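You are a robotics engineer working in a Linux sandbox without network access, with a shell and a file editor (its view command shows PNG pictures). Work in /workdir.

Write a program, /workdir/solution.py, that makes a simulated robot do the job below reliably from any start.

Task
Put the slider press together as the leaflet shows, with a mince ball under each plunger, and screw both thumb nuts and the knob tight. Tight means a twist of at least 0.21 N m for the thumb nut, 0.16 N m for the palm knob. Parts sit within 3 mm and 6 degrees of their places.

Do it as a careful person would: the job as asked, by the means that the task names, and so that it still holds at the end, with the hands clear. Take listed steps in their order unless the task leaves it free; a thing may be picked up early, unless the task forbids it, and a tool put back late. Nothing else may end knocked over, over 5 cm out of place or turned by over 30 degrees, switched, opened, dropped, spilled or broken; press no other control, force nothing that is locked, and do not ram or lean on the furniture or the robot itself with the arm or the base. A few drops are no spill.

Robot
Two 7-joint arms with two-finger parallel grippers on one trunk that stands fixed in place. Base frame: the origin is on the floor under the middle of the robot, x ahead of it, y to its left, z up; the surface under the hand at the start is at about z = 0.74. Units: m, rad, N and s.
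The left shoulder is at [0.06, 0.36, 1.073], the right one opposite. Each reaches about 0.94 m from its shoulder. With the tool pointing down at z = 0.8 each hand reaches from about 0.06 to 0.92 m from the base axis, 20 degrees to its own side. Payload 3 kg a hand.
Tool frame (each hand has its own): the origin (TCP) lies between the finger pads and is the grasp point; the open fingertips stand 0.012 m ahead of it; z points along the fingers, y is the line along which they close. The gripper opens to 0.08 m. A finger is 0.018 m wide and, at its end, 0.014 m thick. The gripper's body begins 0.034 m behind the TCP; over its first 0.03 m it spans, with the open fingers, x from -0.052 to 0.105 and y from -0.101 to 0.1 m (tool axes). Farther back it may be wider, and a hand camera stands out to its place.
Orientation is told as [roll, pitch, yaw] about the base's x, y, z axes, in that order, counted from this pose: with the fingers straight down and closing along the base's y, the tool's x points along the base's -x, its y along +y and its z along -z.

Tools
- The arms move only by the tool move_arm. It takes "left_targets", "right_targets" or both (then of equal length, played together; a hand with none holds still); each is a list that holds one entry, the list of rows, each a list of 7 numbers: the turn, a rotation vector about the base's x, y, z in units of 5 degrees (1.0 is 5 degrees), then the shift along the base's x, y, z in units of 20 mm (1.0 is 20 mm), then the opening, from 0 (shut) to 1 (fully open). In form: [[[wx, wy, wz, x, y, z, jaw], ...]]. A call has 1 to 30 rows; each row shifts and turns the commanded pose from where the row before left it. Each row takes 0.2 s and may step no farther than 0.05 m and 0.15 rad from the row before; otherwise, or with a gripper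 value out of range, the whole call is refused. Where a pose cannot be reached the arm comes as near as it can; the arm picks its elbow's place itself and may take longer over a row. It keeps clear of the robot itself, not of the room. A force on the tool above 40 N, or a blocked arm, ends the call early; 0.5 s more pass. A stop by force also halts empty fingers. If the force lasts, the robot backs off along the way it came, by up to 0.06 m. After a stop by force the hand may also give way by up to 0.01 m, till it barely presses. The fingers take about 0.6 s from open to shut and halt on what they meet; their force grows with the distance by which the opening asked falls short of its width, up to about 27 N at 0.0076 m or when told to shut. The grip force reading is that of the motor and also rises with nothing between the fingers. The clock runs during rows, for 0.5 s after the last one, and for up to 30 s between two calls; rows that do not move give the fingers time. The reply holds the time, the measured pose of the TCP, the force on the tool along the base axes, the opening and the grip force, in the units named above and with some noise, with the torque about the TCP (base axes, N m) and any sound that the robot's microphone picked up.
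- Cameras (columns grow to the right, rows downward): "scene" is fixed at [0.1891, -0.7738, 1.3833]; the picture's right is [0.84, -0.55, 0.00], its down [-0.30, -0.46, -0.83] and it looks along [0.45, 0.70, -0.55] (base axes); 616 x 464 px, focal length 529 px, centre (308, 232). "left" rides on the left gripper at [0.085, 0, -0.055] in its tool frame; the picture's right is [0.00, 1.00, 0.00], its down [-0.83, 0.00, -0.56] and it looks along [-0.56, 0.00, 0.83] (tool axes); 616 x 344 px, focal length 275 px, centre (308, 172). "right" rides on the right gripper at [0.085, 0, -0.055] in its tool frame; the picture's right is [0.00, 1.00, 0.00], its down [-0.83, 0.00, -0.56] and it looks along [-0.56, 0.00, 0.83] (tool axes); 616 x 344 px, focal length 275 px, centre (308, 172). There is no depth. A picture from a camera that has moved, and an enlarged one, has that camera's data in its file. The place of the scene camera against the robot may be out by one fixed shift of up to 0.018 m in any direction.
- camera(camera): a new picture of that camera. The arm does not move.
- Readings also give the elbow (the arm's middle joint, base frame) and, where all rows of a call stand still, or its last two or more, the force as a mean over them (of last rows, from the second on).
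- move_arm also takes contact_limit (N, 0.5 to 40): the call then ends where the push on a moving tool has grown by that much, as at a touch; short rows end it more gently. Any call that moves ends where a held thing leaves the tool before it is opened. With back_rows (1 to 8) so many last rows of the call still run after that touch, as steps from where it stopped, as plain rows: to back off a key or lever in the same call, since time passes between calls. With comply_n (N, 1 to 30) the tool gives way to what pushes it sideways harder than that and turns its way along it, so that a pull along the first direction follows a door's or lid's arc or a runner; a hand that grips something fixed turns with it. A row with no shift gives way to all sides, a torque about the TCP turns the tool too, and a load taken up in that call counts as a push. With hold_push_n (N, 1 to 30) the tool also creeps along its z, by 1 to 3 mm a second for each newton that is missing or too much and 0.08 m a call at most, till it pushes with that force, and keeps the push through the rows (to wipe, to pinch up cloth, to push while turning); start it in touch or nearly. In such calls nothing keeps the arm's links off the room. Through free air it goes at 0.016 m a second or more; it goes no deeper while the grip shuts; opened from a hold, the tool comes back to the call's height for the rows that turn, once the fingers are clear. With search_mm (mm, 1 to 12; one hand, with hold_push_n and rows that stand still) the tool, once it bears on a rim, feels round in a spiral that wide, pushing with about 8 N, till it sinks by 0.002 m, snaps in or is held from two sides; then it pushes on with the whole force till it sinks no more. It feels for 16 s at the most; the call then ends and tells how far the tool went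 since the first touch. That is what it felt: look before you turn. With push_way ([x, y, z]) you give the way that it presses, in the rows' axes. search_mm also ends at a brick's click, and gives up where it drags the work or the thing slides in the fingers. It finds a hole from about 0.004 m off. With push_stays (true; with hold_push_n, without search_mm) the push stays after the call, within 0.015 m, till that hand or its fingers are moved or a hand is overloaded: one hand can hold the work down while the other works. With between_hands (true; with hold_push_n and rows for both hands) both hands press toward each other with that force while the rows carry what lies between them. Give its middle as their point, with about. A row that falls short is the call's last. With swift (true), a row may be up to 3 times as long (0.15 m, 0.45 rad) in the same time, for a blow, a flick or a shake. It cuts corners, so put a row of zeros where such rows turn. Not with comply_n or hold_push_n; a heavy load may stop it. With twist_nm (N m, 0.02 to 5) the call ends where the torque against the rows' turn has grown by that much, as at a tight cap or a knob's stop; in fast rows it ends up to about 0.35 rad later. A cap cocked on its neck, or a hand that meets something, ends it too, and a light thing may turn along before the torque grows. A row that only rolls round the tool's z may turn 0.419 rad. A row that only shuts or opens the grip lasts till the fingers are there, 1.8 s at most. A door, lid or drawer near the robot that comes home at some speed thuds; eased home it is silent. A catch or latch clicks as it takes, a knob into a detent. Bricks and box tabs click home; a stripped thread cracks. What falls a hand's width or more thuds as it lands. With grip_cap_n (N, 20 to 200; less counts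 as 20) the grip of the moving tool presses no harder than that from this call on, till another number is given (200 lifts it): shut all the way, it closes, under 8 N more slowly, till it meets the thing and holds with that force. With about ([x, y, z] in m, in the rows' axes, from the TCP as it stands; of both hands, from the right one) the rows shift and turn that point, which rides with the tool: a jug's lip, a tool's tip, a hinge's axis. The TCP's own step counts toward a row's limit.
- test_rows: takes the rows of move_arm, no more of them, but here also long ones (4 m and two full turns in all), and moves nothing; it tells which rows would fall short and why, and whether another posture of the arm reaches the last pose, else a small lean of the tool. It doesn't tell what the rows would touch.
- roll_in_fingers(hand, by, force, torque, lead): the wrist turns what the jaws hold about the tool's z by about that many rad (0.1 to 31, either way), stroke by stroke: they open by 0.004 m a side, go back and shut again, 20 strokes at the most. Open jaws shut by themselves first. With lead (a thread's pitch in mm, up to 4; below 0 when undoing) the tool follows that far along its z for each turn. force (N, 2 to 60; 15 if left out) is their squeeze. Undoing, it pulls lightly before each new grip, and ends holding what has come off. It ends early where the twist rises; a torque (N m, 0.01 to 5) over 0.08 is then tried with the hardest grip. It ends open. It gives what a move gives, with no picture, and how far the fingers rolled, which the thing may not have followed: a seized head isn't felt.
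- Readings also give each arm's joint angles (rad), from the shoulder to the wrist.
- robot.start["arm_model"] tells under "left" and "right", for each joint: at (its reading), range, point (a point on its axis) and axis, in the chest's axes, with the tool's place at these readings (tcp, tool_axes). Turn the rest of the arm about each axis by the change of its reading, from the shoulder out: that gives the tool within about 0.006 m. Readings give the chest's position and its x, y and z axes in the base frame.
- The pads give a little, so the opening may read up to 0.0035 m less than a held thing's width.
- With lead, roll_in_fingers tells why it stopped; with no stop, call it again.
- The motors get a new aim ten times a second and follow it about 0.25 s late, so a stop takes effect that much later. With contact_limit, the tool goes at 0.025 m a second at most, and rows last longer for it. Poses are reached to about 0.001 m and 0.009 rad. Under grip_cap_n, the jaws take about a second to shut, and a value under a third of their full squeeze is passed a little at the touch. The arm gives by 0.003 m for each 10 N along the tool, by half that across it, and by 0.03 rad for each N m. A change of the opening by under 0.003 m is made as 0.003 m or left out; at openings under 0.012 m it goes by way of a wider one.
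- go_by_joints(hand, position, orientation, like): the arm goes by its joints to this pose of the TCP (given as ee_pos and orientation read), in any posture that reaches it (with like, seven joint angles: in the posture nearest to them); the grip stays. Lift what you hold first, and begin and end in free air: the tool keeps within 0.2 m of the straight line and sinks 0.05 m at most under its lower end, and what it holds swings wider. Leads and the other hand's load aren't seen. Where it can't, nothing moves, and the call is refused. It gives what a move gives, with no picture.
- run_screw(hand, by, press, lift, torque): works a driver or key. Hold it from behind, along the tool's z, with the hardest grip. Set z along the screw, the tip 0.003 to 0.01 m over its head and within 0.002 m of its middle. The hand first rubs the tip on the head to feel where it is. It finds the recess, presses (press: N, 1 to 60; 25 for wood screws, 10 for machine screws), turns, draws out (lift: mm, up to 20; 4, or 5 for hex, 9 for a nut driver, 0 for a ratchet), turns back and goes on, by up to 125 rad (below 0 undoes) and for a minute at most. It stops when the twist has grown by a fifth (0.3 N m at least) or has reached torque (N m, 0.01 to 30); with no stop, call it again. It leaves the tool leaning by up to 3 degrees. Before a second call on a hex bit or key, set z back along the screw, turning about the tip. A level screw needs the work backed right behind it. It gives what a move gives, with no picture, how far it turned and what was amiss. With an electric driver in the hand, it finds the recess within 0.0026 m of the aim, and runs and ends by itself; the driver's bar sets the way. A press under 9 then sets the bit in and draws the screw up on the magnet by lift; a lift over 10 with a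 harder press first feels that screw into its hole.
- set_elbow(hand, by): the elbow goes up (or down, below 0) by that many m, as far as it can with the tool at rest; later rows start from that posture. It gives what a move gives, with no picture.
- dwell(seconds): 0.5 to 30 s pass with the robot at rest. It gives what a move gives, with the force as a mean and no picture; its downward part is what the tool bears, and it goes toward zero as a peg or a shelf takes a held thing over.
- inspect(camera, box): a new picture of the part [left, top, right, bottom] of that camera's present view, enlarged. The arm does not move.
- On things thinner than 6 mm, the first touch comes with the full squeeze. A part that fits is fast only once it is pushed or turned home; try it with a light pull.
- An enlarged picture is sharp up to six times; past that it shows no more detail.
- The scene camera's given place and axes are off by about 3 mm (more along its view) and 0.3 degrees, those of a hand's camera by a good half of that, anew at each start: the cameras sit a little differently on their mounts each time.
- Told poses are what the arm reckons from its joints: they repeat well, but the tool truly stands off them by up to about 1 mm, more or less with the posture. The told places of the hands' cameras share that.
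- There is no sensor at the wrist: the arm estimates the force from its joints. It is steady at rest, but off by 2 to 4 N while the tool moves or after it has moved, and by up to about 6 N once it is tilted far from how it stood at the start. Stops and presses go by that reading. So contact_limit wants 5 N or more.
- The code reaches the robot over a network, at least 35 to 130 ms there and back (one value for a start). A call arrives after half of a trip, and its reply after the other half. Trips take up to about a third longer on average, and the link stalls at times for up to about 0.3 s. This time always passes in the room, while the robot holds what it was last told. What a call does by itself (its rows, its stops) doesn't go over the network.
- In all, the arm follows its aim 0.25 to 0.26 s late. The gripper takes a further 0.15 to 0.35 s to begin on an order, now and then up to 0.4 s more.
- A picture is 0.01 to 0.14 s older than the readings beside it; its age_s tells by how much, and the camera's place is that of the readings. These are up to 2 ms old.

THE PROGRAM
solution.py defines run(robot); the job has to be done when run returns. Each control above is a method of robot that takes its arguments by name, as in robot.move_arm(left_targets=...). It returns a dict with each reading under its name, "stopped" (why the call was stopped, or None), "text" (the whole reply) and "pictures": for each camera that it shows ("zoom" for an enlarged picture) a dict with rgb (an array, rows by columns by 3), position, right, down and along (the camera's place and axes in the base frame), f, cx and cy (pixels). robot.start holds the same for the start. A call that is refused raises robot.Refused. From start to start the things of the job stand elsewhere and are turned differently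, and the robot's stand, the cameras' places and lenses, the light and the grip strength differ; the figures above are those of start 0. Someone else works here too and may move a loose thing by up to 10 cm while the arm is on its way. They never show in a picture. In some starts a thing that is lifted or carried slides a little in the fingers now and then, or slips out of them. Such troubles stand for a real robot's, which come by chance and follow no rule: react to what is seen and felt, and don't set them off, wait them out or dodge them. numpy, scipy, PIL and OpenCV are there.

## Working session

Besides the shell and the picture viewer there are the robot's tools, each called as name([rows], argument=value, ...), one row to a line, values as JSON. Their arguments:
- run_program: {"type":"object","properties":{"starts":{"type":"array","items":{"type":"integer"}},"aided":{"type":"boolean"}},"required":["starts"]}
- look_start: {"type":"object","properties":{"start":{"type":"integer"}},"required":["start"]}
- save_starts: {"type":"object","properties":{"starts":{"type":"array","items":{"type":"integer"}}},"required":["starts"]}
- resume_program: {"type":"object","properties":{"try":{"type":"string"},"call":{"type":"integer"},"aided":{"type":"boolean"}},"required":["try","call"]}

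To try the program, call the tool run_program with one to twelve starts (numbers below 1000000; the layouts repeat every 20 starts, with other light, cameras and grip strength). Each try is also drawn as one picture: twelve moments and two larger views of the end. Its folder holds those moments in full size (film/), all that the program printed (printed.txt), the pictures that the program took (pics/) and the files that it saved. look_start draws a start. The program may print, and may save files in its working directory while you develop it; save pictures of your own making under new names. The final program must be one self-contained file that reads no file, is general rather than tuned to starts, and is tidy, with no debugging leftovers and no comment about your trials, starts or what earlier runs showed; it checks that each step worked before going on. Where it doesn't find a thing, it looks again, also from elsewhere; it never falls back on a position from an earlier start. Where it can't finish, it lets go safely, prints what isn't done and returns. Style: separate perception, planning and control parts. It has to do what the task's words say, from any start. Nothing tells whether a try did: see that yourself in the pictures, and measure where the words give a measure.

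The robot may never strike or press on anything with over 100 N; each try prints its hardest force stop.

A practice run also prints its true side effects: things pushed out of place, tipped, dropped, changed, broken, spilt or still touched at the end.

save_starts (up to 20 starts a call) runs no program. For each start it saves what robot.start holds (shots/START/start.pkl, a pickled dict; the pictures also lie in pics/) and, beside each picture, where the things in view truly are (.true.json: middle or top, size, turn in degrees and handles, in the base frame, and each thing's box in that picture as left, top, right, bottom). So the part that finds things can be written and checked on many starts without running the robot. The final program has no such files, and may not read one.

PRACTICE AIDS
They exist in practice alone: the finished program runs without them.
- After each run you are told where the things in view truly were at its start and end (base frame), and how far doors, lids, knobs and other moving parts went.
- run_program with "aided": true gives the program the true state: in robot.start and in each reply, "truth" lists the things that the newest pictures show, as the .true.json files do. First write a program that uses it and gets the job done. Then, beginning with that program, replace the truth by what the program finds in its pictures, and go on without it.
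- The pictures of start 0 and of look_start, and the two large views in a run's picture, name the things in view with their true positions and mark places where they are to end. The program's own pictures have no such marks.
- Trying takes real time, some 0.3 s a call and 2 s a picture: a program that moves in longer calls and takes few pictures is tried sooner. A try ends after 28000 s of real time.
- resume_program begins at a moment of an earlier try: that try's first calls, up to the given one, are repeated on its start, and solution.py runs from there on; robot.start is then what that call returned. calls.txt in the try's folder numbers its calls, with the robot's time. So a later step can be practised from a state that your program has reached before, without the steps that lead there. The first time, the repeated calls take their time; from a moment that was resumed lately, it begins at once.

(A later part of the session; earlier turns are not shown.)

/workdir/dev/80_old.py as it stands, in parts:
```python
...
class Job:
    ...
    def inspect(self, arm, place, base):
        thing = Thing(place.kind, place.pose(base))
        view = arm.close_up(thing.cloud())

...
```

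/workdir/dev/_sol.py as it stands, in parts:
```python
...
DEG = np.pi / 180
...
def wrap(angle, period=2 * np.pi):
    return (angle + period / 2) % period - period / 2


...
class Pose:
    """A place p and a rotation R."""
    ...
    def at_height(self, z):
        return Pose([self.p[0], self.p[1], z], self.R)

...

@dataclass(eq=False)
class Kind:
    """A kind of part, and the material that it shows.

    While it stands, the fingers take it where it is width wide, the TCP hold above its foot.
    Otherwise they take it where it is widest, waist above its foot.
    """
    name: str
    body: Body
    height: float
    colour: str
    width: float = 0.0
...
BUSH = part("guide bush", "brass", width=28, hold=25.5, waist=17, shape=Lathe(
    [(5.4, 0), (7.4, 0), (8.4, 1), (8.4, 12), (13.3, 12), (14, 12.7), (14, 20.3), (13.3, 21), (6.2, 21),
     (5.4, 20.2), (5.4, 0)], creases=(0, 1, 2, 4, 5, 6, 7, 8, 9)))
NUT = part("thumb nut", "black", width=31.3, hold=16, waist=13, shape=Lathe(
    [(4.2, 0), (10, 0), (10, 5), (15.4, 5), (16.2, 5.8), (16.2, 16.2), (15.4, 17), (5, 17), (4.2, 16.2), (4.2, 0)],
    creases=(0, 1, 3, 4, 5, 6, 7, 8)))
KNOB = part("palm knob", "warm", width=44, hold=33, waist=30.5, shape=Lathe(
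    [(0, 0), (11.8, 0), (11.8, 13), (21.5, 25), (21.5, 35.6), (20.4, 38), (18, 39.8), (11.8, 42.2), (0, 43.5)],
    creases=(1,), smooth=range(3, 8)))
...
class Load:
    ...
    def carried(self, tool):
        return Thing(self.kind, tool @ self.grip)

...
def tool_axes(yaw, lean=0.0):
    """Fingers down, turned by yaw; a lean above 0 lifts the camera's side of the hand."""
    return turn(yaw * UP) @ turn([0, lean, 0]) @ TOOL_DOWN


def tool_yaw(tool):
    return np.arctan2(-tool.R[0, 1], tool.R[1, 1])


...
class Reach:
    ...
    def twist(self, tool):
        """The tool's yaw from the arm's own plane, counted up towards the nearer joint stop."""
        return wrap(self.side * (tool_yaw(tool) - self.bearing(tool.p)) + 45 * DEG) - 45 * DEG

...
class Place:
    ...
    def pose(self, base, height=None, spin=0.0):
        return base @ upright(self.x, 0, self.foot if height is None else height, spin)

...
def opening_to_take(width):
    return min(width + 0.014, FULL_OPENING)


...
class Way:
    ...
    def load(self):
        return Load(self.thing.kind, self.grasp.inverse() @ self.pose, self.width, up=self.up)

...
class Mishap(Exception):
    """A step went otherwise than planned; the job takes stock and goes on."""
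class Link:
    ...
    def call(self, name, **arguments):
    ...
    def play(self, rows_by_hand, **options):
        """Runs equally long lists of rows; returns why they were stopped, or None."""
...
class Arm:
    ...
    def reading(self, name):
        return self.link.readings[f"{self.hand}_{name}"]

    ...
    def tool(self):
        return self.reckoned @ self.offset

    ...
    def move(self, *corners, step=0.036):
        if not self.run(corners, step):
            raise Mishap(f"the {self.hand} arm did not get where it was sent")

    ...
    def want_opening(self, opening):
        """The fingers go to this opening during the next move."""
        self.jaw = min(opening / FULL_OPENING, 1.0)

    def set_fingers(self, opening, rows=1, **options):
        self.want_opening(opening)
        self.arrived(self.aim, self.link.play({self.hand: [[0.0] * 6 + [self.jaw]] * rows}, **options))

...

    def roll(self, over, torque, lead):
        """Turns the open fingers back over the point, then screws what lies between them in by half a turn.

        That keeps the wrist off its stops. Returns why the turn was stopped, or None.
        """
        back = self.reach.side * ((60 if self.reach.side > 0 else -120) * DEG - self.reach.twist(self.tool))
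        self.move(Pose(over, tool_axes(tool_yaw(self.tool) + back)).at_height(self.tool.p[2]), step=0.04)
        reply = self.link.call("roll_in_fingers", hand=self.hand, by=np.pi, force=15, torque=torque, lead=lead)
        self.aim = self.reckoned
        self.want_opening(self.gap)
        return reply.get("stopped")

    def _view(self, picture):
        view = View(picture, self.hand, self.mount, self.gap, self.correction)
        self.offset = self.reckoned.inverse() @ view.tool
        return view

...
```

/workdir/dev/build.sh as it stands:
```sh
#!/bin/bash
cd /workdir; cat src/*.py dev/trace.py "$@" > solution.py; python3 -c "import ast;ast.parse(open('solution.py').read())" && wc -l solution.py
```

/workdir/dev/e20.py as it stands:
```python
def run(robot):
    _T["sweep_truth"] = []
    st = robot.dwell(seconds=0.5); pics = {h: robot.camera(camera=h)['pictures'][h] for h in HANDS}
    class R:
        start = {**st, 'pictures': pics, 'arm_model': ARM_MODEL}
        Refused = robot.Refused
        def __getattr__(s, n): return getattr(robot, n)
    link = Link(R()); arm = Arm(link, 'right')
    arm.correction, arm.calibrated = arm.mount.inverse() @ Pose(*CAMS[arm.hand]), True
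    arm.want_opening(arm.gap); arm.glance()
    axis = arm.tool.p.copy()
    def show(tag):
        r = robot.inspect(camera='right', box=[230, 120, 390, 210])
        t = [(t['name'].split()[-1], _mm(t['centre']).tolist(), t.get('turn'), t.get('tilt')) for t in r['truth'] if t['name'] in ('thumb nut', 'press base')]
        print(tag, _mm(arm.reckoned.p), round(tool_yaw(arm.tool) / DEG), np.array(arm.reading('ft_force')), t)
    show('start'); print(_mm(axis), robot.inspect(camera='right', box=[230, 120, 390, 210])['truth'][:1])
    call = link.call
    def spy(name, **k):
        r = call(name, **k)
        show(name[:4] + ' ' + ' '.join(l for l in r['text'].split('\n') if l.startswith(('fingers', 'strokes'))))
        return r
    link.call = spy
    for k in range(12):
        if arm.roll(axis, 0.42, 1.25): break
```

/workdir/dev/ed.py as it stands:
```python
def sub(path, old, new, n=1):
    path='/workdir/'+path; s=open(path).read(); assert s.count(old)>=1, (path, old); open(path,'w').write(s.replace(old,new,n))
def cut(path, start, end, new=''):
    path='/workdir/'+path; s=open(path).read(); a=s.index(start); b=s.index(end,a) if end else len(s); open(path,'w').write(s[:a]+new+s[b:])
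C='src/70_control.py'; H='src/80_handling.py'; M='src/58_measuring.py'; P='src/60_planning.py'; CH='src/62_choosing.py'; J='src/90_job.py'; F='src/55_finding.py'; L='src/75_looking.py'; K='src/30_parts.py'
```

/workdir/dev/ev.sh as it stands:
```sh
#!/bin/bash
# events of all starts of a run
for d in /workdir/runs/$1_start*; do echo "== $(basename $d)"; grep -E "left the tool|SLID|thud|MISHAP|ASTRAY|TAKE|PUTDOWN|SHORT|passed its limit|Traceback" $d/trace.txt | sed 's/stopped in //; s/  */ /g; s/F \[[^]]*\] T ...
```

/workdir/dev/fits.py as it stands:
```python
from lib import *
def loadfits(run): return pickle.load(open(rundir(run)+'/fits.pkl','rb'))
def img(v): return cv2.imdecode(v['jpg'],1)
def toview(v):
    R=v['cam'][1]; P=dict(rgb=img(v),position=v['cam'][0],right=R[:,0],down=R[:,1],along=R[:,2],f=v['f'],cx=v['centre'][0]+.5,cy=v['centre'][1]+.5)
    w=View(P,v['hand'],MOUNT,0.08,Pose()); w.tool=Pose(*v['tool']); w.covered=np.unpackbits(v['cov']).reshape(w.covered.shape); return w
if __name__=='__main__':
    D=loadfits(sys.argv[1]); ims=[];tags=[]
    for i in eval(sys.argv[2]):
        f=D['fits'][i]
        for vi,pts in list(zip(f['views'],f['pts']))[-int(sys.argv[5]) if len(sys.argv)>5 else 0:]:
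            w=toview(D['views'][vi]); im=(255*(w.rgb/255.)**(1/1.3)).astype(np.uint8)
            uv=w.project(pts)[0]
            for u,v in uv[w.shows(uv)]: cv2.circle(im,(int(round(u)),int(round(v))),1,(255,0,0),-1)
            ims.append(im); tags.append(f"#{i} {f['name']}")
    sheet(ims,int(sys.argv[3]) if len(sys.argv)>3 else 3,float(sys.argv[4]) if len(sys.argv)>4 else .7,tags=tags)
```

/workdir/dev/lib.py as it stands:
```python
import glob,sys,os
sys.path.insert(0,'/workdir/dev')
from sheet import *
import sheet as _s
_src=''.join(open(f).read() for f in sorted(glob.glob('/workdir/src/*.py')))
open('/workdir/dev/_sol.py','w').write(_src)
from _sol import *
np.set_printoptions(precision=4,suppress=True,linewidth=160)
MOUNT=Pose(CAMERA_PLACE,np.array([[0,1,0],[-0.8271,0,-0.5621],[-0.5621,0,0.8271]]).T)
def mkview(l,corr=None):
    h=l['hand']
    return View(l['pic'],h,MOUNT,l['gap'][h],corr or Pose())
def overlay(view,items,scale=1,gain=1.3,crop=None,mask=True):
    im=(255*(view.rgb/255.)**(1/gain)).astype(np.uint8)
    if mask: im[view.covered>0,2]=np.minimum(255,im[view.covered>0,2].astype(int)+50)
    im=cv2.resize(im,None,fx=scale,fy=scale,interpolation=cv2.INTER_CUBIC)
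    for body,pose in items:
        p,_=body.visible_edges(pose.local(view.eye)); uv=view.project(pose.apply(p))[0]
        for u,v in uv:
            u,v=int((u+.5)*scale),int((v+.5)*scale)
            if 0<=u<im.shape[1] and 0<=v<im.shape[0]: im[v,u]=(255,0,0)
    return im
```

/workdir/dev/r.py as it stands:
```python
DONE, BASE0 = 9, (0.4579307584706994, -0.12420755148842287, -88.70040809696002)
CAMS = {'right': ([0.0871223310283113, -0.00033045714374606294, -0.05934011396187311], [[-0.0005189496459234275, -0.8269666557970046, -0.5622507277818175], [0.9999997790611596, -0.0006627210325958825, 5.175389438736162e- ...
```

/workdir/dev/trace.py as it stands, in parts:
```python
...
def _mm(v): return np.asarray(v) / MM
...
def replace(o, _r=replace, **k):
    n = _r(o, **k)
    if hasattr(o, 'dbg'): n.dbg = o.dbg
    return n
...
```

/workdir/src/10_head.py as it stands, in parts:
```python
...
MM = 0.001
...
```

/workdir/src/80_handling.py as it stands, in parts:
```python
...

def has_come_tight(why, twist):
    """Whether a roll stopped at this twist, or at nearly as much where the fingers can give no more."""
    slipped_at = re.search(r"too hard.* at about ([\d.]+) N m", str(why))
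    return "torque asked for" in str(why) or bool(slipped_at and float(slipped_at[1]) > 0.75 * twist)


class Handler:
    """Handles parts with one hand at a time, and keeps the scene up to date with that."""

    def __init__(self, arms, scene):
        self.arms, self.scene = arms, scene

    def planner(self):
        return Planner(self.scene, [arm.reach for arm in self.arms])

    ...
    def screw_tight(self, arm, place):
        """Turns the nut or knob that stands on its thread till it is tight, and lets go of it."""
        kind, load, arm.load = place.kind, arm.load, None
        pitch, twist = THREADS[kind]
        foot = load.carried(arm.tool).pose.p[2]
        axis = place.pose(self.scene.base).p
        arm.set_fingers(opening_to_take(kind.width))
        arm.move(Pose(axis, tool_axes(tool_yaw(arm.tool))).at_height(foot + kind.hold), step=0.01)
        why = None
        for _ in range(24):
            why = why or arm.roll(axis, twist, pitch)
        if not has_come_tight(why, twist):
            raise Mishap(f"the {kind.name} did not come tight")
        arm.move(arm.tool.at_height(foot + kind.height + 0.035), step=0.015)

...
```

resume_program(try="034_start54", call=768, aided=true)

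```text
start 54: the program ran to its end; ended at 1099 s after 54 calls; force stops 0; side effects: none; picture: runs/036_start54/film.png
truly, at the start (base frame, m): press base middle [0.458, -0.123, 0.817], turned -89.0 degrees; lifter disc middle [0.617, -0.007, 0.746], turned 49.0 degrees; mould ring middle [0.408, 0.126, 0.773], turned -12.0 degrees; mince ball middle [0.673, -0.419, 0.76], turned 14.0 degrees; plunger middle [0.543, 0.133, 0.761], turned -63.0 degrees; lifter disc middle [0.305, 0.12, 0.746], turned -111.0 degrees; mould ring middle [0.274, -0.003, 0.773], turned -125.0 degrees; mince ball middle [0.323, -0.483, 0.76], turned 18.0 degrees; plunger middle [0.328, 0.353, 0.761], turned -44.0 degrees; lifter disc middle [0.372, 0.251, 0.746], turned 38.0 degrees; mould ring middle [0.511, 0.282, 0.773], turned -178.0 degrees; mince ball middle [0.288, -0.353, 0.76], turned 91.0 degrees; plunger middle [0.522, 0.406, 0.761], turned -98.0 degrees; press bar middle [0.37, -0.1, 0.753], turned -90.0 degrees; press spring middle [0.6, -0.158, 0.789], turned 5.0 degrees; guide bush middle [0.255, -0.131, 0.75], turned 65.0 degrees
truly, at the end (base frame, m): press base middle [0.458, -0.123, 0.817], turned -89.0 degrees; mould ring middle [0.458, -0.124, 0.791], turned -26.0 degrees; plunger middle [0.46, -0.203, 0.831], turned -47.0 degrees; mould ring middle [0.46, -0.203, 0.791], turned -124.0 degrees; plunger middle [0.455, -0.045, 0.831], turned -103.0 degrees; mould ring middle [0.456, -0.044, 0.791], turned 131.0 degrees; plunger middle [0.459, -0.124, 0.831], turned -157.0 degrees; press bar middle [0.457, -0.123, 0.869], turned 91.0 degrees; press spring middle [0.463, -0.258, 0.807], turned 4.0 degrees; guide bush middle [0.455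, 0.012, 0.868], turned 53.0 degrees; press spring middle [0.455, 0.012, 0.807], turned 162.0 degrees; guide bush middle [0.461, -0.258, 0.869], turned 93.0 degrees; thumb nut middle [0.455, 0.012, 0.887], turned 56.0 degrees; thumb nut middle [0.549, -0.189, 0.748], turned -10.0 degrees; palm knob middle [0.289, -0.237, 0.761], turned 14.0 degrees; leaflet middle [0.818, -0.07, 0.873], turned -78.0 degrees
.9999999999999], None, 0), ('nut', [455.0, 12.0, 891.0], None, 0), ('nut', [549.0, -189.0, 748.0], None, 0)]
move  [454.2  14.4 901.9] 163 [ 0.3 -0.3 -0.2] [('base', [458.0, -123.0, 816.9999999999999], None, 0), ('nut', [455.0, 12.0, 891.0], None, 0), ('nut', [549.0, -189.0, 748.0], None, 0)]
roll fingers rolled: 3.142 strokes: 2 [455.7  11.5 901. ] -16 [-0.5 -0.1  1. ] [('base', [458.0, -123.0, 816.9999999999999], None, 0), ('nut', [455.0, 12.0, 891.0], None, 0), ('nut', [549.0, -189.0, 748.0], None, 0)]
move  [453.6  14.  901.5] 163 [ 2.1  1.6 -0.3] [('base', [458.0, -123.0, 816.9999999999999], None, 0), ('nut', [455.0, 12.0, 891.0], None, 0), ('nut', [549.0, -189.0, 748.0], None, 0)]
roll fingers rolled: 3.142 strokes: 2 [456.1  11.9 901.1] -17 [1.5 0.2 1.6] [('base', [458.0, -123.0, 816.9999999999999], None, 0), ('nut', [455.0, 12.0, 890.0], None, 0), ('nut', [549.0, -189.0, 748.0], None, 0)]
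move  [453.5  14.1 901.5] 163 [0.3 0.4 1. ] [('base', [458.0, -123.0, 816.9999999999999], None, 0), ('nut', [455.0, 12.0, 890.0], None, 0), ('nut', [549.0, -189.0, 748.0], None, 0)]
roll fingers rolled: 3.142 strokes: 2 [456.5  11.4 901. ] -17 [1.6 0.  1.8] [('base', [458.0, -123.0, 816.9999999999999], None, 0), ('nut', [455.0, 12.0, 889.0], None, 0), ('nut', [549.0, -189.0, 748.0], None, 0)]
move  [454.2  13.8 901.1] 163 [-1.   0.7  1.6] [('base', [458.0, -123.0, 816.9999999999999], None, 0), ('nut', [455.0, 12.0, 889.0], None, 0), ('nut', [549.0, -189.0, 748.0], None, 0)]
roll fingers rolled: 3.142 strokes: 2 [455.7  11.7 901.6] -17 [ 0.7 -0.6  0.1] [('base', [458.0, -123.0, 816.9999999999999], None, 0), ('nut', [455.0, 12.0, 889.0], None, 0), ('nut', [549.0, -189.0, 748.0], None, 0)]
move  [453.1  13.5 901.2] 163 [0.7 0.4 2.5] [('base', [458.0, -123.0, 816.9999999999999], None, 0), ('nut', [455.0, 12.0, 889.0], None, 0), ('nut', [549.0, -189.0, 748.0], None, 0)]
roll fingers rolled: 3.142 strokes: 2 [456.5  11.4 900.6] -17 [0.3 1.3 1.3] [('base', [458.0, -123.0, 816.9999999999999], None, 0), ('nut', [455.0, 12.0, 888.0], None, 0), ('nut', [549.0, -189.0, 748.0], None, 0)]
move  [454.5  13.9 901.3] 163 [1.8 0.  0.6] [('base', [458.0, -123.0, 816.9999999999999], None, 0), ('nut', [455.0, 12.0, 888.0], None, 0), ('nut', [549.0, -189.0, 748.0], None, 0)]
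roll fingers rolled: 3.142 strokes: 2 [455.3  11.8 900.6] -17 [2.4 1.5 1.4] [('base', [458.0, -123.0, 816.9999999999999], None, 0), ('nut', [455.0, 12.0, 887.0], None, 0), ('nut', [549.0, -189.0, 748.0], None, 0)]
```

```bash
cd /workdir; sed -E "s/\('base'[^)]*\), //; s/, \('nut', \[549[^)]*\)//; s/  */ /g" runs/036_start54/printed.txt | cut -c1-330 | head -30; cat runs/036_start54/trace.txt | cut -c1-200 | tail -3
```

```text
start [455. 13.4 902.4] 47 [0.9 0.7 1.3] [('nut', [455.0, 12.0, 895.0], None, 0)]
[454.4 13.5 902. ] [{'name': 'press base', 'centre': [0.458, -0.123, 0.817], 'size': [0.32, 0.1, 0.155], 'yaw': -89.0, 'tilt': 0, 'foot_top_z': [0.74, 0.895]}]
move [453.1 13.2 902.9] 164 [ 1.4 -0.9 0.2] [('nut', [455.0, 12.0, 895.0], None, 0)]
roll fingers rolled: 3.142 strokes: 2 [456.1 11.5 902. ] -17 [2.1 0.3 1.3] [('nut', [455.0, 12.0, 894.0], None, 0)]
move [453.6 13.9 902.5] 164 [1.8 1.5 1.3] [('nut', [455.0, 12.0, 894.0], None, 0)]
roll fingers rolled: 3.142 strokes: 2 [456.4 11.4 902.2] -17 [1.3 0.5 0.6] [('nut', [455.0, 12.0, 894.0], None, 0)]
move [454.2 13.9 902.2] 163 [ 1.2 -0.1 1.6] [('nut', [455.0, 12.0, 894.0], None, 0)]
roll fingers rolled: 3.142 strokes: 2 [455.7 11.6 901.8] -17 [1.4 0.3 1.2] [('nut', [455.0, 12.0, 893.0], None, 0)]
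move [453.1 14.2 901.5] 164 [ 0.7 0.7 -0.5] [('nut', [455.0, 12.0, 893.0], None, 0)]
roll fingers rolled: 3.142 strokes: 2 [456.7 11.3 901.9] -17 [1.2 0.1 1.5] [('nut', [455.0, 12.0, 892.0], None, 0)]
move [454.1 13.9 901.6] 164 [1.1 0.5 0.7] [('nut', [455.0, 12.0, 892.0], None, 0)]
roll fingers rolled: 3.142 strokes: 2 [455.5 11.6 901.9] -17 [ 1.2 0.3 -0.1] [('nut', [455.0, 12.0, 892.0], None, 0)]
move [453.2 13.9 901.4] 164 [1. 0.5 1.3] [('nut', [455.0, 12.0, 892.0], None, 0)]
roll fingers rolled: 3.142 strokes: 2 [457.1 11.3 901.7] -17 [ 1.1 -1.3 1.5] [('nut', [455.0, 12.0, 891.0], None, 0)]
move [454.2 14.4 901.9] 163 [ 0.3 -0.3 -0.2] [('nut', [455.0, 12.0, 891.0], None, 0)]
roll fingers rolled: 3.142 strokes: 2 [455.7 11.5 901. ] -16 [-0.5 -0.1 1. ] [('nut', [455.0, 12.0, 891.0], None, 0)]
move [453.6 14. 901.5] 163 [ 2.1 1.6 -0.3] [('nut', [455.0, 12.0, 891.0], None, 0)]
roll fingers rolled: 3.142 strokes: 2 [456.1 11.9 901.1] -17 [1.5 0.2 1.6] [('nut', [455.0, 12.0, 890.0], None, 0)]
move [453.5 14.1 901.5] 163 [0.3 0.4 1. ] [('nut', [455.0, 12.0, 890.0], None, 0)]
roll fingers rolled: 3.142 strokes: 2 [456.5 11.4 901. ] -17 [1.6 0. 1.8] [('nut', [455.0, 12.0, 889.0], None, 0)]
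move [454.2 13.8 901.1] 163 [-1. 0.7 1.6] [('nut', [455.0, 12.0, 889.0], None, 0)]
roll fingers rolled: 3.142 strokes: 2 [455.7 11.7 901.6] -17 [ 0.7 -0.6 0.1] [('nut', [455.0, 12.0, 889.0], None, 0)]
move [453.1 13.5 901.2] 163 [0.7 0.4 2.5] [('nut', [455.0, 12.0, 889.0], None, 0)]
roll fingers rolled: 3.142 strokes: 2 [456.5 11.4 900.6] -17 [0.3 1.3 1.3] [('nut', [455.0, 12.0, 888.0], None, 0)]
move [454.5 13.9 901.3] 163 [1.8 0. 0.6] [('nut', [455.0, 12.0, 888.0], None, 0)]
roll fingers rolled: 3.142 strokes: 2 [455.3 11.8 900.6] -17 [2.4 1.5 1.4] [('nut', [455.0, 12.0, 887.0], None, 0)]
[21 1070]     roll r [455.7  11.7 161.6] F [ 0.7 -0.6  0.1] Tz-0.06 gap48.0 gf0  fingers rolled: 3.142 strokes: 2 q [ 0.5  0.2  0.2  2.2 -0.1  0.7  1.1]
[23 1084]     roll r [456.5  11.4 160.6] F [0.3 1.3 1.3] Tz-0.04 gap48.0 gf0  fingers rolled: 3.142 strokes: 2 q [ 0.5  0.2  0.2  2.2 -0.1  0.7  1.1]
[25 1098]     roll r [455.3  11.8 160.6] F [2.4 1.5 1.4] Tz-0.10 gap47.7 gf0  fingers rolled: 3.142 strokes: 2 q [ 0.5  0.2  0.2  2.2 -0.1  0.7  1.1]
```

```bash
cd /workdir; python3 - <<'EOF'
s=open('dev/e20.py').read()
s=s.replace("_mm(t['centre']).tolist(), t.get('turn'), t.get('tilt'))","_mm(t['centre']).round().tolist(), t.get('yaw'))").replace("if t['name'] in ('thumb nut', 'press base')]","if t['name'] in ('thumb nut', 'press base') and t['centre'][2] > .8]")
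s=s.replace("        print(tag,","        print(tag, file=_log, *[")
s=s.replace("np.array(arm.reading('ft_force')), t)","np.array(arm.reading('ft_force')), t], flush=True)")
s=s.replace("; print(_mm(axis), robot.inspect(camera='right', box=[230, 120, 390, 210])['truth'][:1])","")
s=s.replace("        show(name[:4] + ' ' + ' '.join(l for l in r['text'].split('\\n') if l.startswith(('fingers', 'strokes'))))","        if name[0] == 'r': show('@')")
s=s.replace("""    for k in range(12):
        if arm.roll(axis, 0.42, 1.25): break""","""    for k in range(24):
        arm.roll(axis, 0.42, 1.25)""")
open('dev/e20.py','w').write(s)
EOF
dev/build.sh dev/resume.py dev/r.py dev/e20.py; tail -16 dev/e20.py
```

```text
2770 solution.py
    arm.correction, arm.calibrated = arm.mount.inverse() @ Pose(*CAMS[arm.hand]), True
    arm.want_opening(arm.gap); arm.glance()
    axis = arm.tool.p.copy()
    def show(tag):
        r = robot.inspect(camera='right', box=[230, 120, 390, 210])
        t = [(t['name'].split()[-1], _mm(t['centre']).round().tolist(), t.get('yaw')) for t in r['truth'] if t['name'] in ('thumb nut', 'press base') and t['centre'][2] > .8]
        print(tag, file=_log, *[ _mm(arm.reckoned.p), round(tool_yaw(arm.tool) / DEG), np.array(arm.reading('ft_force')), t], flush=True)
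    show('start')
    call = link.call
    def spy(name, **k):
        r = call(name, **k)
        if name[0] == 'r': show('@')
        return r
    link.call = spy
    for k in range(24):
        arm.roll(axis, 0.42, 1.25)
```

resume_program(try="034_start54", call=768, aided=true)

```text
start 54: the program ran to its end; ended at 1299 s after 77 calls; force stops 0; side effects: none; picture: runs/037_start54/film.png
truly, at the start (base frame, m): press base middle [0.458, -0.123, 0.817], turned -89.0 degrees; lifter disc middle [0.617, -0.007, 0.746], turned 49.0 degrees; mould ring middle [0.408, 0.126, 0.773], turned -12.0 degrees; mince ball middle [0.673, -0.419, 0.76], turned 14.0 degrees; plunger middle [0.543, 0.133, 0.761], turned -63.0 degrees; lifter disc middle [0.305, 0.12, 0.746], turned -111.0 degrees; mould ring middle [0.274, -0.003, 0.773], turned -125.0 degrees; mince ball middle [0.323, -0.483, 0.76], turned 18.0 degrees; plunger middle [0.328, 0.353, 0.761], turned -44.0 degrees; lifter disc middle [0.372, 0.251, 0.746], turned 38.0 degrees; mould ring middle [0.511, 0.282, 0.773], turned -178.0 degrees; mince ball middle [0.288, -0.353, 0.76], turned 91.0 degrees; plunger middle [0.522, 0.406, 0.761], turned -98.0 degrees; press bar middle [0.37, -0.1, 0.753], turned -90.0 degrees; press spring middle [0.6, -0.158, 0.789], turned 5.0 degrees; guide bush middle [0.255, -0.131, 0.75], turned 65.0 degrees
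truly, at the end (base frame, m): press base middle [0.458, -0.123, 0.817], turned -89.0 degrees; mould ring middle [0.459, -0.124, 0.791], turned -26.0 degrees; plunger middle [0.46, -0.203, 0.831], turned -47.0 degrees; mould ring middle [0.46, -0.202, 0.791], turned -124.0 degrees; plunger middle [0.456, -0.045, 0.831], turned -103.0 degrees; mould ring middle [0.456, -0.044, 0.791], turned 131.0 degrees; plunger middle [0.459, -0.124, 0.831], turned -157.0 degrees; press bar middle [0.457, -0.123, 0.869], turned 91.0 degrees; press spring middle [0.463, -0.258, 0.807], turned 4.0 degrees; guide bush middle [0.455, 0.012, 0.868], turned 53.0 degrees; press spring middle [0.456, 0.012, 0.807], turned 162.0 degrees; guide bush middle [0.46, -0.258, 0.869], turned 93.0 degrees; thumb nut middle [0.455, 0.012, 0.887], turned 17.0 degrees; thumb nut middle [0.549, -0.189, 0.748], turned -10.0 degrees; palm knob middle [0.289, -0.237, 0.761], turned 14.0 degrees; leaflet middle [0.818, -0.07, 0.873], turned -78.0 degrees
```

```bash
cd /workdir; sed -E "s/  */ /g; s/F \[[^]]*\] //; s/roll r \[[^]]*\]//; s/fingers rolled//; s/the twist at the wrist rose to//; s/'//g" runs/037_start54/trace.txt | tail -n +3 | paste - - | cut -c1-250
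```

```text
@ [456.5 11.5 902. ] -17 [1.9 0.3 1.5] [(base, [458.0, -123.0, 817.0], -89.0), (nut, [455.0, 12.0, 894.0], -134.0)]	[5 956]  Tz-0.12 gap48.4 gf0 : 3.142 strokes: 2 q [ 0.4 0.2 0.3 2.2 -0.1 0.7 1.1]
@ [455.8 11.6 901.9] -17 [ 0.3 -1.4 1.6] [(base, [458.0, -123.0, 817.0], -89.0), (nut, [455.0, 12.0, 894.0], 46.0)]	[7 970]  Tz-0.08 gap48.4 gf0 : 3.142 strokes: 2 q [ 0.5 0.2 0.3 2.2 -0.1 0.7 1.1]
@ [456.3 11.5 901.9] -17 [ 1.6 -0.3 0.8] [(base, [458.0, -123.0, 817.0], -89.0), (nut, [455.0, 12.0, 893.0], -134.0)]	[9 985]  Tz-0.11 gap48.4 gf0 : 3.142 strokes: 2 q [ 0.5 0.2 0.3 2.2 -0.1 0.7 1.1]
@ [455.6 11.5 901.5] -17 [-0.1 0.4 1.8] [(base, [458.0, -123.0, 817.0], -89.0), (nut, [455.0, 12.0, 892.0], 46.0)]	[11 999]  Tz-0.08 gap48.4 gf0 : 3.142 strokes: 2 q [ 0.5 0.2 0.3 2.2 -0.1 0.7 1.1]
@ [457.3 11.1 901.8] -17 [1. 1. 0.9] [(base, [458.0, -123.0, 817.0], -89.0), (nut, [455.0, 12.0, 892.0], -134.0)]	[13 1013]  Tz-0.04 gap48.4 gf0 : 3.142 strokes: 2 q [ 0.5 0.2 0.2 2.2 -0.1 0.7 1.1]
@ [455.1 11.9 901.2] -17 [1.4 0.2 1.9] [(base, [458.0, -123.0, 817.0], -89.0), (nut, [455.0, 12.0, 891.0], 47.0)]	[15 1027]  Tz-0.08 gap48.4 gf0 : 3.142 strokes: 2 q [ 0.5 0.2 0.2 2.2 -0.1 0.7 1.1]
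@ [455.5 11.7 900.9] -17 [2. 1.4 1.6] [(base, [458.0, -123.0, 817.0], -89.0), (nut, [455.0, 12.0, 891.0], -133.0)]	[17 1041]  Tz0.02 gap48.4 gf0 : 3.142 strokes: 2 q [ 0.5 0.2 0.2 2.2 -0.1 0.7 1.1]
@ [457.1 11.5 900.8] -17 [ 2. -1.1 1.7] [(base, [458.0, -123.0, 817.0], -89.0), (nut, [455.0, 12.0, 890.0], 48.0)]	[19 1055]  Tz-0.11 gap48.0 gf0 : 3.142 strokes: 2 q [ 0.5 0.2 0.2 2.2 -0.1 0.7 1.1]
@ [455.1 11.8 900.2] -17 [0.1 0.5 0.8] [(base, [458.0, -123.0, 817.0], -89.0), (nut, [455.0, 12.0, 889.0], -131.0)]	[21 1069]  Tz-0.06 gap48.0 gf0 : 3.142 strokes: 2 q [ 0.5 0.2 0.2 2.2 -0.1 0.7 1.1]
@ [455.2 12.1 900.8] -17 [-0.7 0.5 0.8] [(base, [458.0, -123.0, 817.0], -89.0), (nut, [455.0, 12.0, 889.0], 50.0)]	[23 1083]  Tz0.04 gap48.0 gf0 : 3.142 strokes: 2 q [ 0.5 0.2 0.2 2.2 -0.1 0.7 1.1]
@ [454.9 11.8 900. ] -17 [ 1.7 0. -0.2] [(base, [458.0, -123.0, 817.0], -89.0), (nut, [455.0, 12.0, 888.0], -129.0)]	[25 1098]  Tz-0.05 gap47.7 gf0 : 3.142 strokes: 2 q [ 0.5 0.2 0.2 2.2 -0.1 0.7 1.1]
@ [455.1 11.8 900.3] -17 [ 1.4 -0.2 1.2] [(base, [458.0, -123.0, 817.0], -89.0), (nut, [455.0, 12.0, 887.0], 53.0)]	[27 1118]  Tz-0.07 gap47.7 gf0  the torque asked for : 0.768 strokes: 2 q [ 0.1 0.3 0.6 2.2 -0.3 0.7 -1.8]
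@ [455.3 11.8 900. ] 156 [1.9 1.1 0.8] [(base, [458.0, -123.0, 817.0], -89.0), (nut, [455.0, 12.0, 887.0], 23.0)]	[29 1137]  Tz-0.07 gap48.0 gf0 : 3.142 strokes: 3 q [ 0.5 0.2 0.2 2.2 -0.1 0.7 1.1]
@ [455.5 11.7 899.9] -16 [1.5 1.1 0.5] [(base, [458.0, -123.0, 817.0], -89.0), (nut, [455.0, 12.0, 887.0], 21.0)]	[31 1153]  Tz-0.05 gap48.0 gf0 : 3.142 strokes: 2 q [ 0.5 0.2 0.2 2.2 -0.1 0.7 1.1]
@ [456.7 11. 899.8] -17 [ 2.5 -0.2 0.7] [(base, [458.0, -123.0, 817.0], -89.0), (nut, [455.0, 12.0, 887.0], 21.0)]	[33 1170]  Tz-0.02 gap48.0 gf0 : 3.142 strokes: 2 q [ 0.5 0.2 0.2 2.2 -0.1 0.7 1.1]
@ [457. 11.5 900.3] -17 [1.2 0.9 1.1] [(base, [458.0, -123.0, 817.0], -89.0), (nut, [455.0, 12.0, 887.0], 20.0)]	[35 1185]  Tz-0.18 gap48.0 gf0 : 3.142 strokes: 2 q [ 0.5 0.2 0.2 2.2 -0.1 0.7 1.1]
@ [455.4 12. 899.9] -17 [ 0.6 -0.2 0.5] [(base, [458.0, -123.0, 817.0], -89.0), (nut, [455.0, 12.0, 887.0], 20.0)]	[37 1202]  Tz0.04 gap48.0 gf0 : 3.142 strokes: 2 q [ 0.5 0.2 0.2 2.2 -0.1 0.7 1.1]
@ [457.9 11.2 900.3] -17 [ 1.5 -0.5 2.6] [(base, [458.0, -123.0, 817.0], -89.0), (nut, [455.0, 12.0, 887.0], 19.0)]	[39 1218]  Tz-0.03 gap48.0 gf0 : 3.142 strokes: 2 q [ 0.5 0.2 0.2 2.2 -0.1 0.7 1.1]
@ [456.7 11.7 900.1] -17 [1.5 1. 1.8] [(base, [458.0, -123.0, 817.0], -89.0), (nut, [455.0, 12.0, 887.0], 18.0)]	[41 1234]  Tz-0.03 gap48.4 gf0 : 3.142 strokes: 2 q [ 0.5 0.2 0.2 2.2 -0.1 0.7 1.1]
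@ [456.5 11.8 900.7] -17 [2.1 1.1 2.1] [(base, [458.0, -123.0, 817.0], -89.0), (nut, [455.0, 12.0, 887.0], 18.0)]	[43 1250]  Tz0.06 gap48.4 gf0 : 3.142 strokes: 2 q [ 0.5 0.2 0.2 2.2 -0.1 0.7 1.1]
@ [456. 11.7 900.9] -17 [1.3 0. 1.7] [(base, [458.0, -123.0, 817.0], -89.0), (nut, [455.0, 12.0, 887.0], 18.0)]	[45 1267]  Tz-0.08 gap48.4 gf0 : 3.142 strokes: 2 q [ 0.5 0.2 0.2 2.2 -0.1 0.7 1.1]
@ [454.9 12.2 901. ] -17 [ 0.8 -0.2 0.4] [(base, [458.0, -123.0, 817.0], -89.0), (nut, [455.0, 12.0, 887.0], 18.0)]	[47 1283]  Tz0.05 gap48.4 gf0 : 3.142 strokes: 2 q [ 0.5 0.2 0.2 2.2 -0.1 0.7 1.1]
@ [456.7 11.5 901. ] -17 [0.8 0.5 1.3] [(base, [458.0, -123.0, 817.0], -89.0), (nut, [455.0, 12.0, 887.0], 17.0)]	[49 1299]  Tz-0.09 gap48.4 gf0 : 3.142 strokes: 2 q [ 0.5 0.2 0.2 2.2 -0.1 0.7 1.1]
@ [455.2 12. 901.8] -17 [2.3 0.3 1.8] [(base, [458.0, -123.0, 817.0], -89.0), (nut, [455.0, 12.0, 887.0], 17.0)]	
```

```bash
cd /workdir; python3 - <<'EOF'
s=open('dev/e20.py').read()
s=s[:s.index("    for k in range(24):")]+'''    for k in range(11):
        arm.roll(axis, 0.42, 1.25)
    link.call = call
    def back():
        b = arm.reach.side * (-100 * DEG - arm.reach.twist(arm.tool))
        arm.move(Pose(axis, tool_axes(tool_yaw(arm.tool) + b)).at_height(0.74 + 0.1385 + 0.016), step=0.04)
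    def tz():
        r = call('dwell', seconds=0.8); return r['right_ft_torque'][2]
    def own(cap, rows, deg, lim):
        back()
        t0 = tz()
        arm.set_fingers(0.0, rows=4, grip_cap_n=cap); t1 = tz(); y0 = tool_yaw(arm.tool); gf = arm.reading('grasp_force')
        why = link.play({'right': [[0, 0, -deg / 5, 0, 0, 0, 0]] * rows}, twist_nm=lim); arm.aim = arm.reckoned
        t2 = arm.reading('ft_torque')[2]; t3 = tz(); y1 = tool_yaw(arm.tool)
        arm.set_fingers(0.046); t4 = tz()
        show('OWN cap%d gf%.0f lim%.2f turned%.0f T %.2f %.2f %.2f %.2f %.2f %s' % (cap, gf, lim, wrap(y1 - y0) / DEG, t0, t1, t2, t3, t4, str(why)[:60]))
    own(20, 10, 5, 0.2); own(20, 5, 10, 0.2); own(20, 10, 5, 0.15)
    for i in range(2): own(20, 16, 5, 0.2)
    own(20, 8, 5, 0.25); own(20, 8, 5, 0.6); own(26, 8, 5, 0.3); own(26, 8, 5, 0.6); own(26, 12, 2, 0.3)
    for force in (15, 25, 25, 60):
        back(); call('roll_in_fingers', hand='right', by=1.0, force=force, torque=0.42, lead=1.25); arm.aim = arm.reckoned; arm.want_opening(arm.gap); show('force %d' % force)
    own(200, 8, 5, 0.3); own(200, 8, 5, 1.0)
'''
open('dev/e20.py','w').write(s)
EOF
dev/build.sh dev/resume.py dev/r.py dev/e20.py
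```

```text
2790 solution.py
```

resume_program(try="034_start54", call=768, aided=true)

```text
start 54: the program ran to its end; ended at 1280 s after 158 calls; force stops 0; side effects: none; picture: runs/038_start54/film.png
truly, at the start (base frame, m): press base middle [0.458, -0.123, 0.817], turned -89.0 degrees; lifter disc middle [0.617, -0.007, 0.746], turned 49.0 degrees; mould ring middle [0.408, 0.126, 0.773], turned -12.0 degrees; mince ball middle [0.673, -0.419, 0.76], turned 14.0 degrees; plunger middle [0.543, 0.133, 0.761], turned -63.0 degrees; lifter disc middle [0.305, 0.12, 0.746], turned -111.0 degrees; mould ring middle [0.274, -0.003, 0.773], turned -125.0 degrees; mince ball middle [0.323, -0.483, 0.76], turned 18.0 degrees; plunger middle [0.328, 0.353, 0.761], turned -44.0 degrees; lifter disc middle [0.372, 0.251, 0.746], turned 38.0 degrees; mould ring middle [0.511, 0.282, 0.773], turned -178.0 degrees; mince ball middle [0.288, -0.353, 0.76], turned 91.0 degrees; plunger middle [0.522, 0.406, 0.761], turned -98.0 degrees; press bar middle [0.37, -0.1, 0.753], turned -90.0 degrees; press spring middle [0.6, -0.158, 0.789], turned 5.0 degrees; guide bush middle [0.255, -0.131, 0.75], turned 65.0 degrees
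truly, at the end (base frame, m): press base middle [0.458, -0.123, 0.817], turned -89.0 degrees; mould ring middle [0.459, -0.124, 0.791], turned -26.0 degrees; plunger middle [0.46, -0.202, 0.831], turned -47.0 degrees; mould ring middle [0.46, -0.202, 0.791], turned -124.0 degrees; plunger middle [0.456, -0.045, 0.831], turned -103.0 degrees; mould ring middle [0.456, -0.044, 0.791], turned 131.0 degrees; plunger middle [0.459, -0.124, 0.831], turned -157.0 degrees; press bar middle [0.458, -0.123, 0.869], turned 91.0 degrees; press spring middle [0.463, -0.258, 0.807], turned 3.0 degrees; guide bush middle [0.455, 0.012, 0.868], turned 53.0 degrees; press spring middle [0.456, 0.012, 0.807], turned 162.0 degrees; guide bush middle [0.46, -0.258, 0.869], turned 93.0 degrees; thumb nut middle [0.455, 0.012, 0.887], turned 12.0 degrees; thumb nut middle [0.549, -0.189, 0.748], turned -10.0 degrees; palm knob middle [0.289, -0.237, 0.761], turned 14.0 degrees; leaflet middle [0.818, -0.07, 0.873], turned -78.0 degrees
```

```bash
cd /workdir; grep -E "^(OWN|force|@)|roll r" runs/038_start54/trace.txt | tail -n +22 | sed -E "s/  */ /g; s/F \[[^]]*\] //; s/roll r \[[^]]*\]//; s/fingers rolled//; s/the twist at the wrist rose to//; s/'//g; s/\(base[^)]*\), //; s/stopped in //; s/\[4[0-9. ]*\] -?[0-9]+ \[[^]]*\]//; s/ q .*//" | cut -c1-220
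```

```text
@  [(nut, [455.0, 12.0, 888.0], -129.0)]
OWN cap20 gf20 lim0.20 turned-50 T -0.02 -0.08 -0.09 -0.08 -0.12 None  [(nut, [455.0, 12.0, 888.0], -179.0)]
OWN cap20 gf19 lim0.20 turned-50 T -0.09 -0.01 0.05 0.02 -0.04 None  [(nut, [455.0, 12.0, 888.0], 132.0)]
OWN cap20 gf18 lim0.15 turned-16 T -0.07 -0.12 -0.04 -0.04 -0.07 row 5 (right hand): the torque grew by the amount  [(nut, [455.0, 12.0, 888.0], 113.0)]
OWN cap20 gf20 lim0.20 turned-65 T -0.16 -0.09 -0.13 -0.08 -0.02 row 14 (right hand): the torque grew by the amoun  [(nut, [455.0, 12.0, 887.0], 48.0)]
OWN cap20 gf20 lim0.20 turned-5 T -0.09 -0.10 0.00 -0.04 0.01 row 3 (right hand): the torque grew by the amount  [(nut, [455.0, 12.0, 887.0], 42.0)]
OWN cap20 gf19 lim0.25 turned-8 T -0.09 -0.13 -0.07 0.02 -0.02 row 3 (right hand): the torque grew by the amount  [(nut, [455.0, 12.0, 887.0], 32.0)]
OWN cap20 gf20 lim0.60 turned-40 T 0.02 -0.06 0.04 -0.01 -0.03 None  [(nut, [455.0, 12.0, 887.0], 24.0)]
OWN cap26 gf23 lim0.30 turned-17 T 0.02 0.12 -0.15 -0.10 -0.11 row 5 (right hand): the torque grew by the amount  [(nut, [455.0, 12.0, 887.0], 22.0)]
OWN cap26 gf24 lim0.60 turned-40 T -0.07 -0.17 0.10 0.03 -0.03 None  [(nut, [455.0, 12.0, 887.0], 22.0)]
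OWN cap26 gf23 lim0.30 turned-1 T -0.18 -0.13 -0.21 -0.14 -0.04 row 2 (right hand): the torque grew by the amount  [(nut, [455.0, 12.0, 887.0], 22.0)]
[105 1220]  Tz-0.07 gap48.4 gf0 : 0.995 strokes: 1
force 15  [(nut, [455.0, 12.0, 887.0], 21.0)]
[107 1230]  Tz-0.17 gap48.4 gf0 : 0.995 strokes: 1
force 25  [(nut, [455.0, 12.0, 887.0], 21.0)]
[109 1240]  Tz0.01 gap48.4 gf0 : 0.995 strokes: 1
force 25  [(nut, [455.0, 12.0, 887.0], 20.0)]
[111 1257]  Tz0.01 gap48.4 gf0  the torque asked for : 0.209 strokes: 2
force 60  [(nut, [455.0, 12.0, 887.0], 23.0)]
OWN cap200 gf33 lim0.30 turned-17 T 0.01 -0.08 -0.15 -0.07 -0.08 row 5 (right hand): the torque grew by the amount  [(nut, [455.0, 12.0, 887.0], 21.0)]
OWN cap200 gf34 lim1.00 turned-39 T 0.05 0.02 0.34 0.16 -0.03 None  [(nut, [455.0, 12.0, 887.0], 12.0)]
```

```bash
cd /workdir; grep -h "too hard" runs/*/trace.txt | sed -E 's/.*(gf[0-9]+).*(too hard.*N m).*/\2/' | cut -c1-120 | sort | uniq -c | head; grep -n "THREADS" src/*.py; grep -n "class Place" -A62 src/62_choosing.py
```

```text
src/62_choosing.py:35:        slack = 0.03 if self.kind is BALL else 4.5 * MM if self.kind in THREADS else 3 * MM
src/62_choosing.py:50:THREADS = {NUT: (1.25, 0.42), KNOB: (1.25, 0.33)}  # pitch in mm, and the twist to stop at
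src/62_choosing.py:234:            if place.kind in THREADS and place.has_on_its_axis(self.scene.base, thing):
src/80_handling.py:290:        pitch, twist = THREADS[kind]
src/80_handling.py:314:        begun = kind in THREADS and place.has_on_its_axis(self.scene.base, way.thing)
src/80_handling.py:328:        if kind in THREADS:
src/90_job.py:45:            if place.kind not in THREADS and place.holds(scene.base, thing):
8:class Place:
9-    """Where a part belongs on the base. The heights are those of the part's foot.
10-
11-    It ends at foot, first meets its guide at mouth, and is lowered to stop, or till the TCP is
12-    at floor.
13-    """
14-    kind: Kind
15-    x: float
16-    foot: float
17-    mouth: float
18-    stop: float
19-    floor: float
20-
21-    def pose(self, base, height=None, spin=0.0):
22-        return base @ upright(self.x, 0, self.foot if height is None else height, spin)
23-
24-    def release_height(self, grip):
25-        return max(self.stop, self.floor - grip.inverse().p[2])
26-
27-    def has_on_its_axis(self, base, thing):
28-        x, y, z = self.pose(base).local(thing.pose.p)
29-        return (thing.kind is self.kind and (thing.pose.tilt < 5 * DEG or self.kind is BALL)
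30-                and np.hypot(x, y) < (10 if self.kind is BALL else 3.5) * MM and self.foot + z < self.mouth + 3 * MM)
31-
32-    def holds(self, base, thing):
33-        """Whether the thing sits in this place."""
34-        above = self.pose(base).local(thing.pose.p)[2]
35-        slack = 0.03 if self.kind is BALL else 4.5 * MM if self.kind in THREADS else 3 * MM
36-        return self.has_on_its_axis(base, thing) and abs(above) < slack
37-
38-
39-def leaflet_steps():
40-    """The leaflet's steps in their order, each with its places."""
41-    seats, posts = [k * SEAT_PITCH for k in (0, -1, 1)], [-POST_X, POST_X]
42-    steps = [(DISC, seats, 18, 21, 17, 0), (RING, seats, 18, 30, 17, 0), (BALL, seats, 30, 84, 0, 98.5),
43-             (PLUNGER, seats, 70.5, 84, 71.5, 0), (SPRING, posts, 18, 155, 18, 124),
44-             (BAR, [0], 116, 155, 116.5, 0), (BUSH, posts, 117.5, 155, 117.5, 143),
45-             (NUT, posts, 138.5, 155, 147, 0), (KNOB, [0], 129.5, 141.5, 137, 0)]
46-    return [[Place(kind, x, *(np.array(heights) * MM)) for x in xs] for kind, xs, *heights in steps]
47-
48-
49-TWISTED_IN = (BUSH, NUT, KNOB)  # these jam when they are pushed straight
50-THREADS = {NUT: (1.25, 0.42), KNOB: (1.25, 0.33)}  # pitch in mm, and the twist to stop at
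51-
52-
53-def spins_of(kind):
54-    """The turns about its axis that make no difference to a part."""
55-    return np.arange(-180, 180, 7.5 if kind.round else 180) * DEG
56-
57-
58-def opening_to_take(width):
59-    return min(width + 0.014, FULL_OPENING)
60-
61-
62-def opening_to_leave(width):
63-    return width + 0.008
64-
65-
66-def pads_at(point, floor, yaw, lean):
67-    """The tool's pose with the pads round the point, or as near as the fingertips can get above the floor."""
68-    lowest = floor + 0.0025 + 0.009 * (np.cos(lean) + abs(np.sin(lean)))
69-    return Pose([*point[:2], max(point[2], lowest)], tool_axes(yaw, lean)) @ Pose(-0.003 * UP)
70-
```

```bash
cd /workdir/dev; cat > /tmp/p.py <<'EOF'
from ed import *
cut(C, '    def roll(self, over, torque, lead):', '    def _view(self', '''    def turn_back(self, over):
        """Takes the open fingers to the point, with half a turn clockwise before them that is clear of the wrist's stops."""
        back = self.reach.side * ((60 if self.reach.side > 0 else -120) * DEG - self.reach.twist(self.tool))
        self.move(Pose(over, tool_axes(tool_yaw(self.tool) + back)), step=0.04)

    def roll(self, over, thread):
        """Screws the part at the point in by half a turn; tells whether that was stopped early."""
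        self.turn_back(over)
        reply = self.link.call("roll_in_fingers", hand=self.hand, by=np.pi, force=15, torque=thread.twist,
                               lead=thread.pitch / MM)
        self.aim = self.reckoned
        self.want_opening(self.gap)
        return bool(reply.get("stopped"))

    def nip_up(self, over, thread):
        """Tells whether the part at the point resists a turn; if so, it is turned on till the fingers slip."""
        opening, stroke = self.gap, {self.hand: [[0, 0, -1, 0, 0, 0, 0]] * 8}
        self.turn_back(over)
        self.set_fingers(0.0, rows=4, grip_cap_n=thread.squeeze)
        resists = "torque" in str(self.link.play(stroke, twist_nm=0.25))
        if resists:
            self.link.play(stroke)
        self.aim = self.reckoned
        self.set_fingers(opening)
        return resists

''')
cut(H, 'def has_come_tight', 'class Handler', '')
cut(H, '        pitch, twist = THREADS[kind]', '        arm.move(arm.tool.at_height(foot + kind.height', '''        thread, seat, foot = THREADS[kind], place.pose(self.scene.base).p, load.carried(arm.tool).pose.p[2]
        arm.set_fingers(opening_to_take(kind.width))
        for height in foot - np.arange(24) * thread.pitch / 2:
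            over = [*seat[:2], max(height, seat[2]) + kind.hold]
            may_be_tight = arm.roll(over, thread) or height < seat[2] - thread.pitch
            if may_be_tight and all(arm.nip_up(over, thread) for _ in range(2)):
                break
        else:
            raise Mishap(f"the {kind.name} did not come tight")
''')
sub(CH, '''TWISTED_IN = (BUSH, NUT, KNOB)  # these jam when they are pushed straight
THREADS = {NUT: (1.25, 0.42), KNOB: (1.25, 0.33)}  # pitch in mm, and the twist to stop at
''', '''@dataclass
class Thread:
    """The twist to screw a part down to, and the squeeze under which the fingers slip at about that twist."""
    pitch: float
    twist: float
    squeeze: float


THREADS = {NUT: Thread(1.25 * MM, 0.42, 30), KNOB: Thread(1.25 * MM, 0.33, 20)}
TWISTED_IN = (BUSH, NUT, KNOB)  # these jam when they are pushed straight
''')
EOF
PYTHONPATH=. python3 /tmp/p.py; cd ..; grep -n "\bre\.\|import re" src/*.py; grep -n "def screw_tight" -A18 src/80_handling.py; grep -n "import" src/10_head.py
```

```text
src/10_head.py:7:import re
281:    def screw_tight(self, arm, place):
282-        """Turns the nut or knob that stands on its thread till it is tight, and lets go of it."""
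283-        kind, load, arm.load = place.kind, arm.load, None
284-        thread, seat, foot = THREADS[kind], place.pose(self.scene.base).p, load.carried(arm.tool).pose.p[2]
285-        arm.set_fingers(opening_to_take(kind.width))
286-        for height in foot - np.arange(24) * thread.pitch / 2:
287-            over = [*seat[:2], max(height, seat[2]) + kind.hold]
288-            may_be_tight = arm.roll(over, thread) or height < seat[2] - thread.pitch
289-            if may_be_tight and all(arm.nip_up(over, thread) for _ in range(2)):
290-                break
291-        else:
292-            raise Mishap(f"the {kind.name} did not come tight")
293-        arm.move(arm.tool.at_height(foot + kind.height + 0.035), step=0.015)
294-
295-    def seated(self, arm, place, spin):
296-        """Whether a picture shows the part in its place."""
297-        scene, kind = self.scene, place.kind
298-        thing = Thing(kind, place.pose(scene.base, spin=spin))
299-        view = arm.close_up(thing.cloud(), margin=0.008).among(scene.neighbours(thing))
6:import copy
7:import re
8:from dataclasses import dataclass, replace
9:from functools import cached_property, reduce
10:from itertools import accumulate, chain, permutations, product, takewhile
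12:import cv2
13:import numpy as np
14:from scipy import ndimage
15:from scipy.spatial.transform import Rotation
```

```bash
cd /workdir; dev/ev.sh 032 6 170 | sed -n '1,12p'; grep -n -B8 "place for the guide bush" runs/032_start44/trace.txt | cut -c1-170
```

```text
== 032_start44
[41 57] TAKE disc left [741.6 181.7 740. ] yaw-45 lean0 tilt0
[61 92] move l [ 638.1 -138.6 42.5] gap41.3 gf0 row 1 (left hand): the held thing left the tool
[61 92] MISHAP the left arm did not get where it was sent
[145 204] TAKE bar left [ 524.9 -129.5 740. ] yaw-93 lean0 tilt0
[157 222] PUTDOWN bar (array([ 490., -190.]), 0)
[363 452] TAKE plunger right [442.6 0.3 740. ] yaw45 lean0 tilt0
== 032_start45
[410 510] TAKE bush left [680.5 207. 740. ] yaw-7 lean0 tilt0
[423 524] move l [673.4 210.9 119.4] gap0.0 gf23 row 4 (left hand): the held thing left the tool
[423 524] MISHAP the left arm did not get where it was sent
[481 600] TAKE bush left [677.7 211.4 747. ] yaw-179 lean20 tilt63
360-[603 784]     fit#115 part bush sup0.80 n588 d [-0.1  0.1  0. ] rot [0. 0. 0.]
361-[605 786]     lineup 2 [-0.9  1.7  1. ] [ 0.  -0.1  0.1] yaw-30
362-[606 787]     move l [486.2  81.1  25.1] F [ 1.4 -0.3  0.2] Tz-0.06 gap27.1 gf28 
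363-[607 787]     fit#116 held bush sup0.79 n223 d [-0.1 -0.2 -0.1] rot [-0.1 -0.   0. ]
364-[607 787]     fit#117 held bush sup0.79 n223 d [-0.  0.  0.] rot [-0.  0. -0.]
365-[608 789]     move l [485.3  83.4  46.1] F [-0.2 -1.2 -1. ] Tz-0.17 gap27.1 gf28 
366-[608 789] INSERT bush -0.135
367-[613 794]     fit#118 mark  sup0.31 n176 d [-0.5 -1.9  0.1] rot [0. 0. 0.]
368:[613 794] MISHAP the place for the guide bush is not where it was
```

```bash
cd /workdir; sed -i '/^import re$/d' src/10_head.py; cd dev; python3 fits.py 32:44 "[113,118]" 2 0.8 | head -5 | cut -c1-200; grep -h "mark" ../runs/03[24]_start*/trace.txt | sed -E 's/.*sup([0-9.]+) n([0-9]+).*/\1 \2/' | sort -n | head -12 | tr '\n' ';'
```

```text
0.31 176;0.35 273;0.38 176;0.40 156;0.40 679;0.42 173;0.43 168;0.43 309;0.48 176;0.50 314;0.51 176;0.51 181;
```

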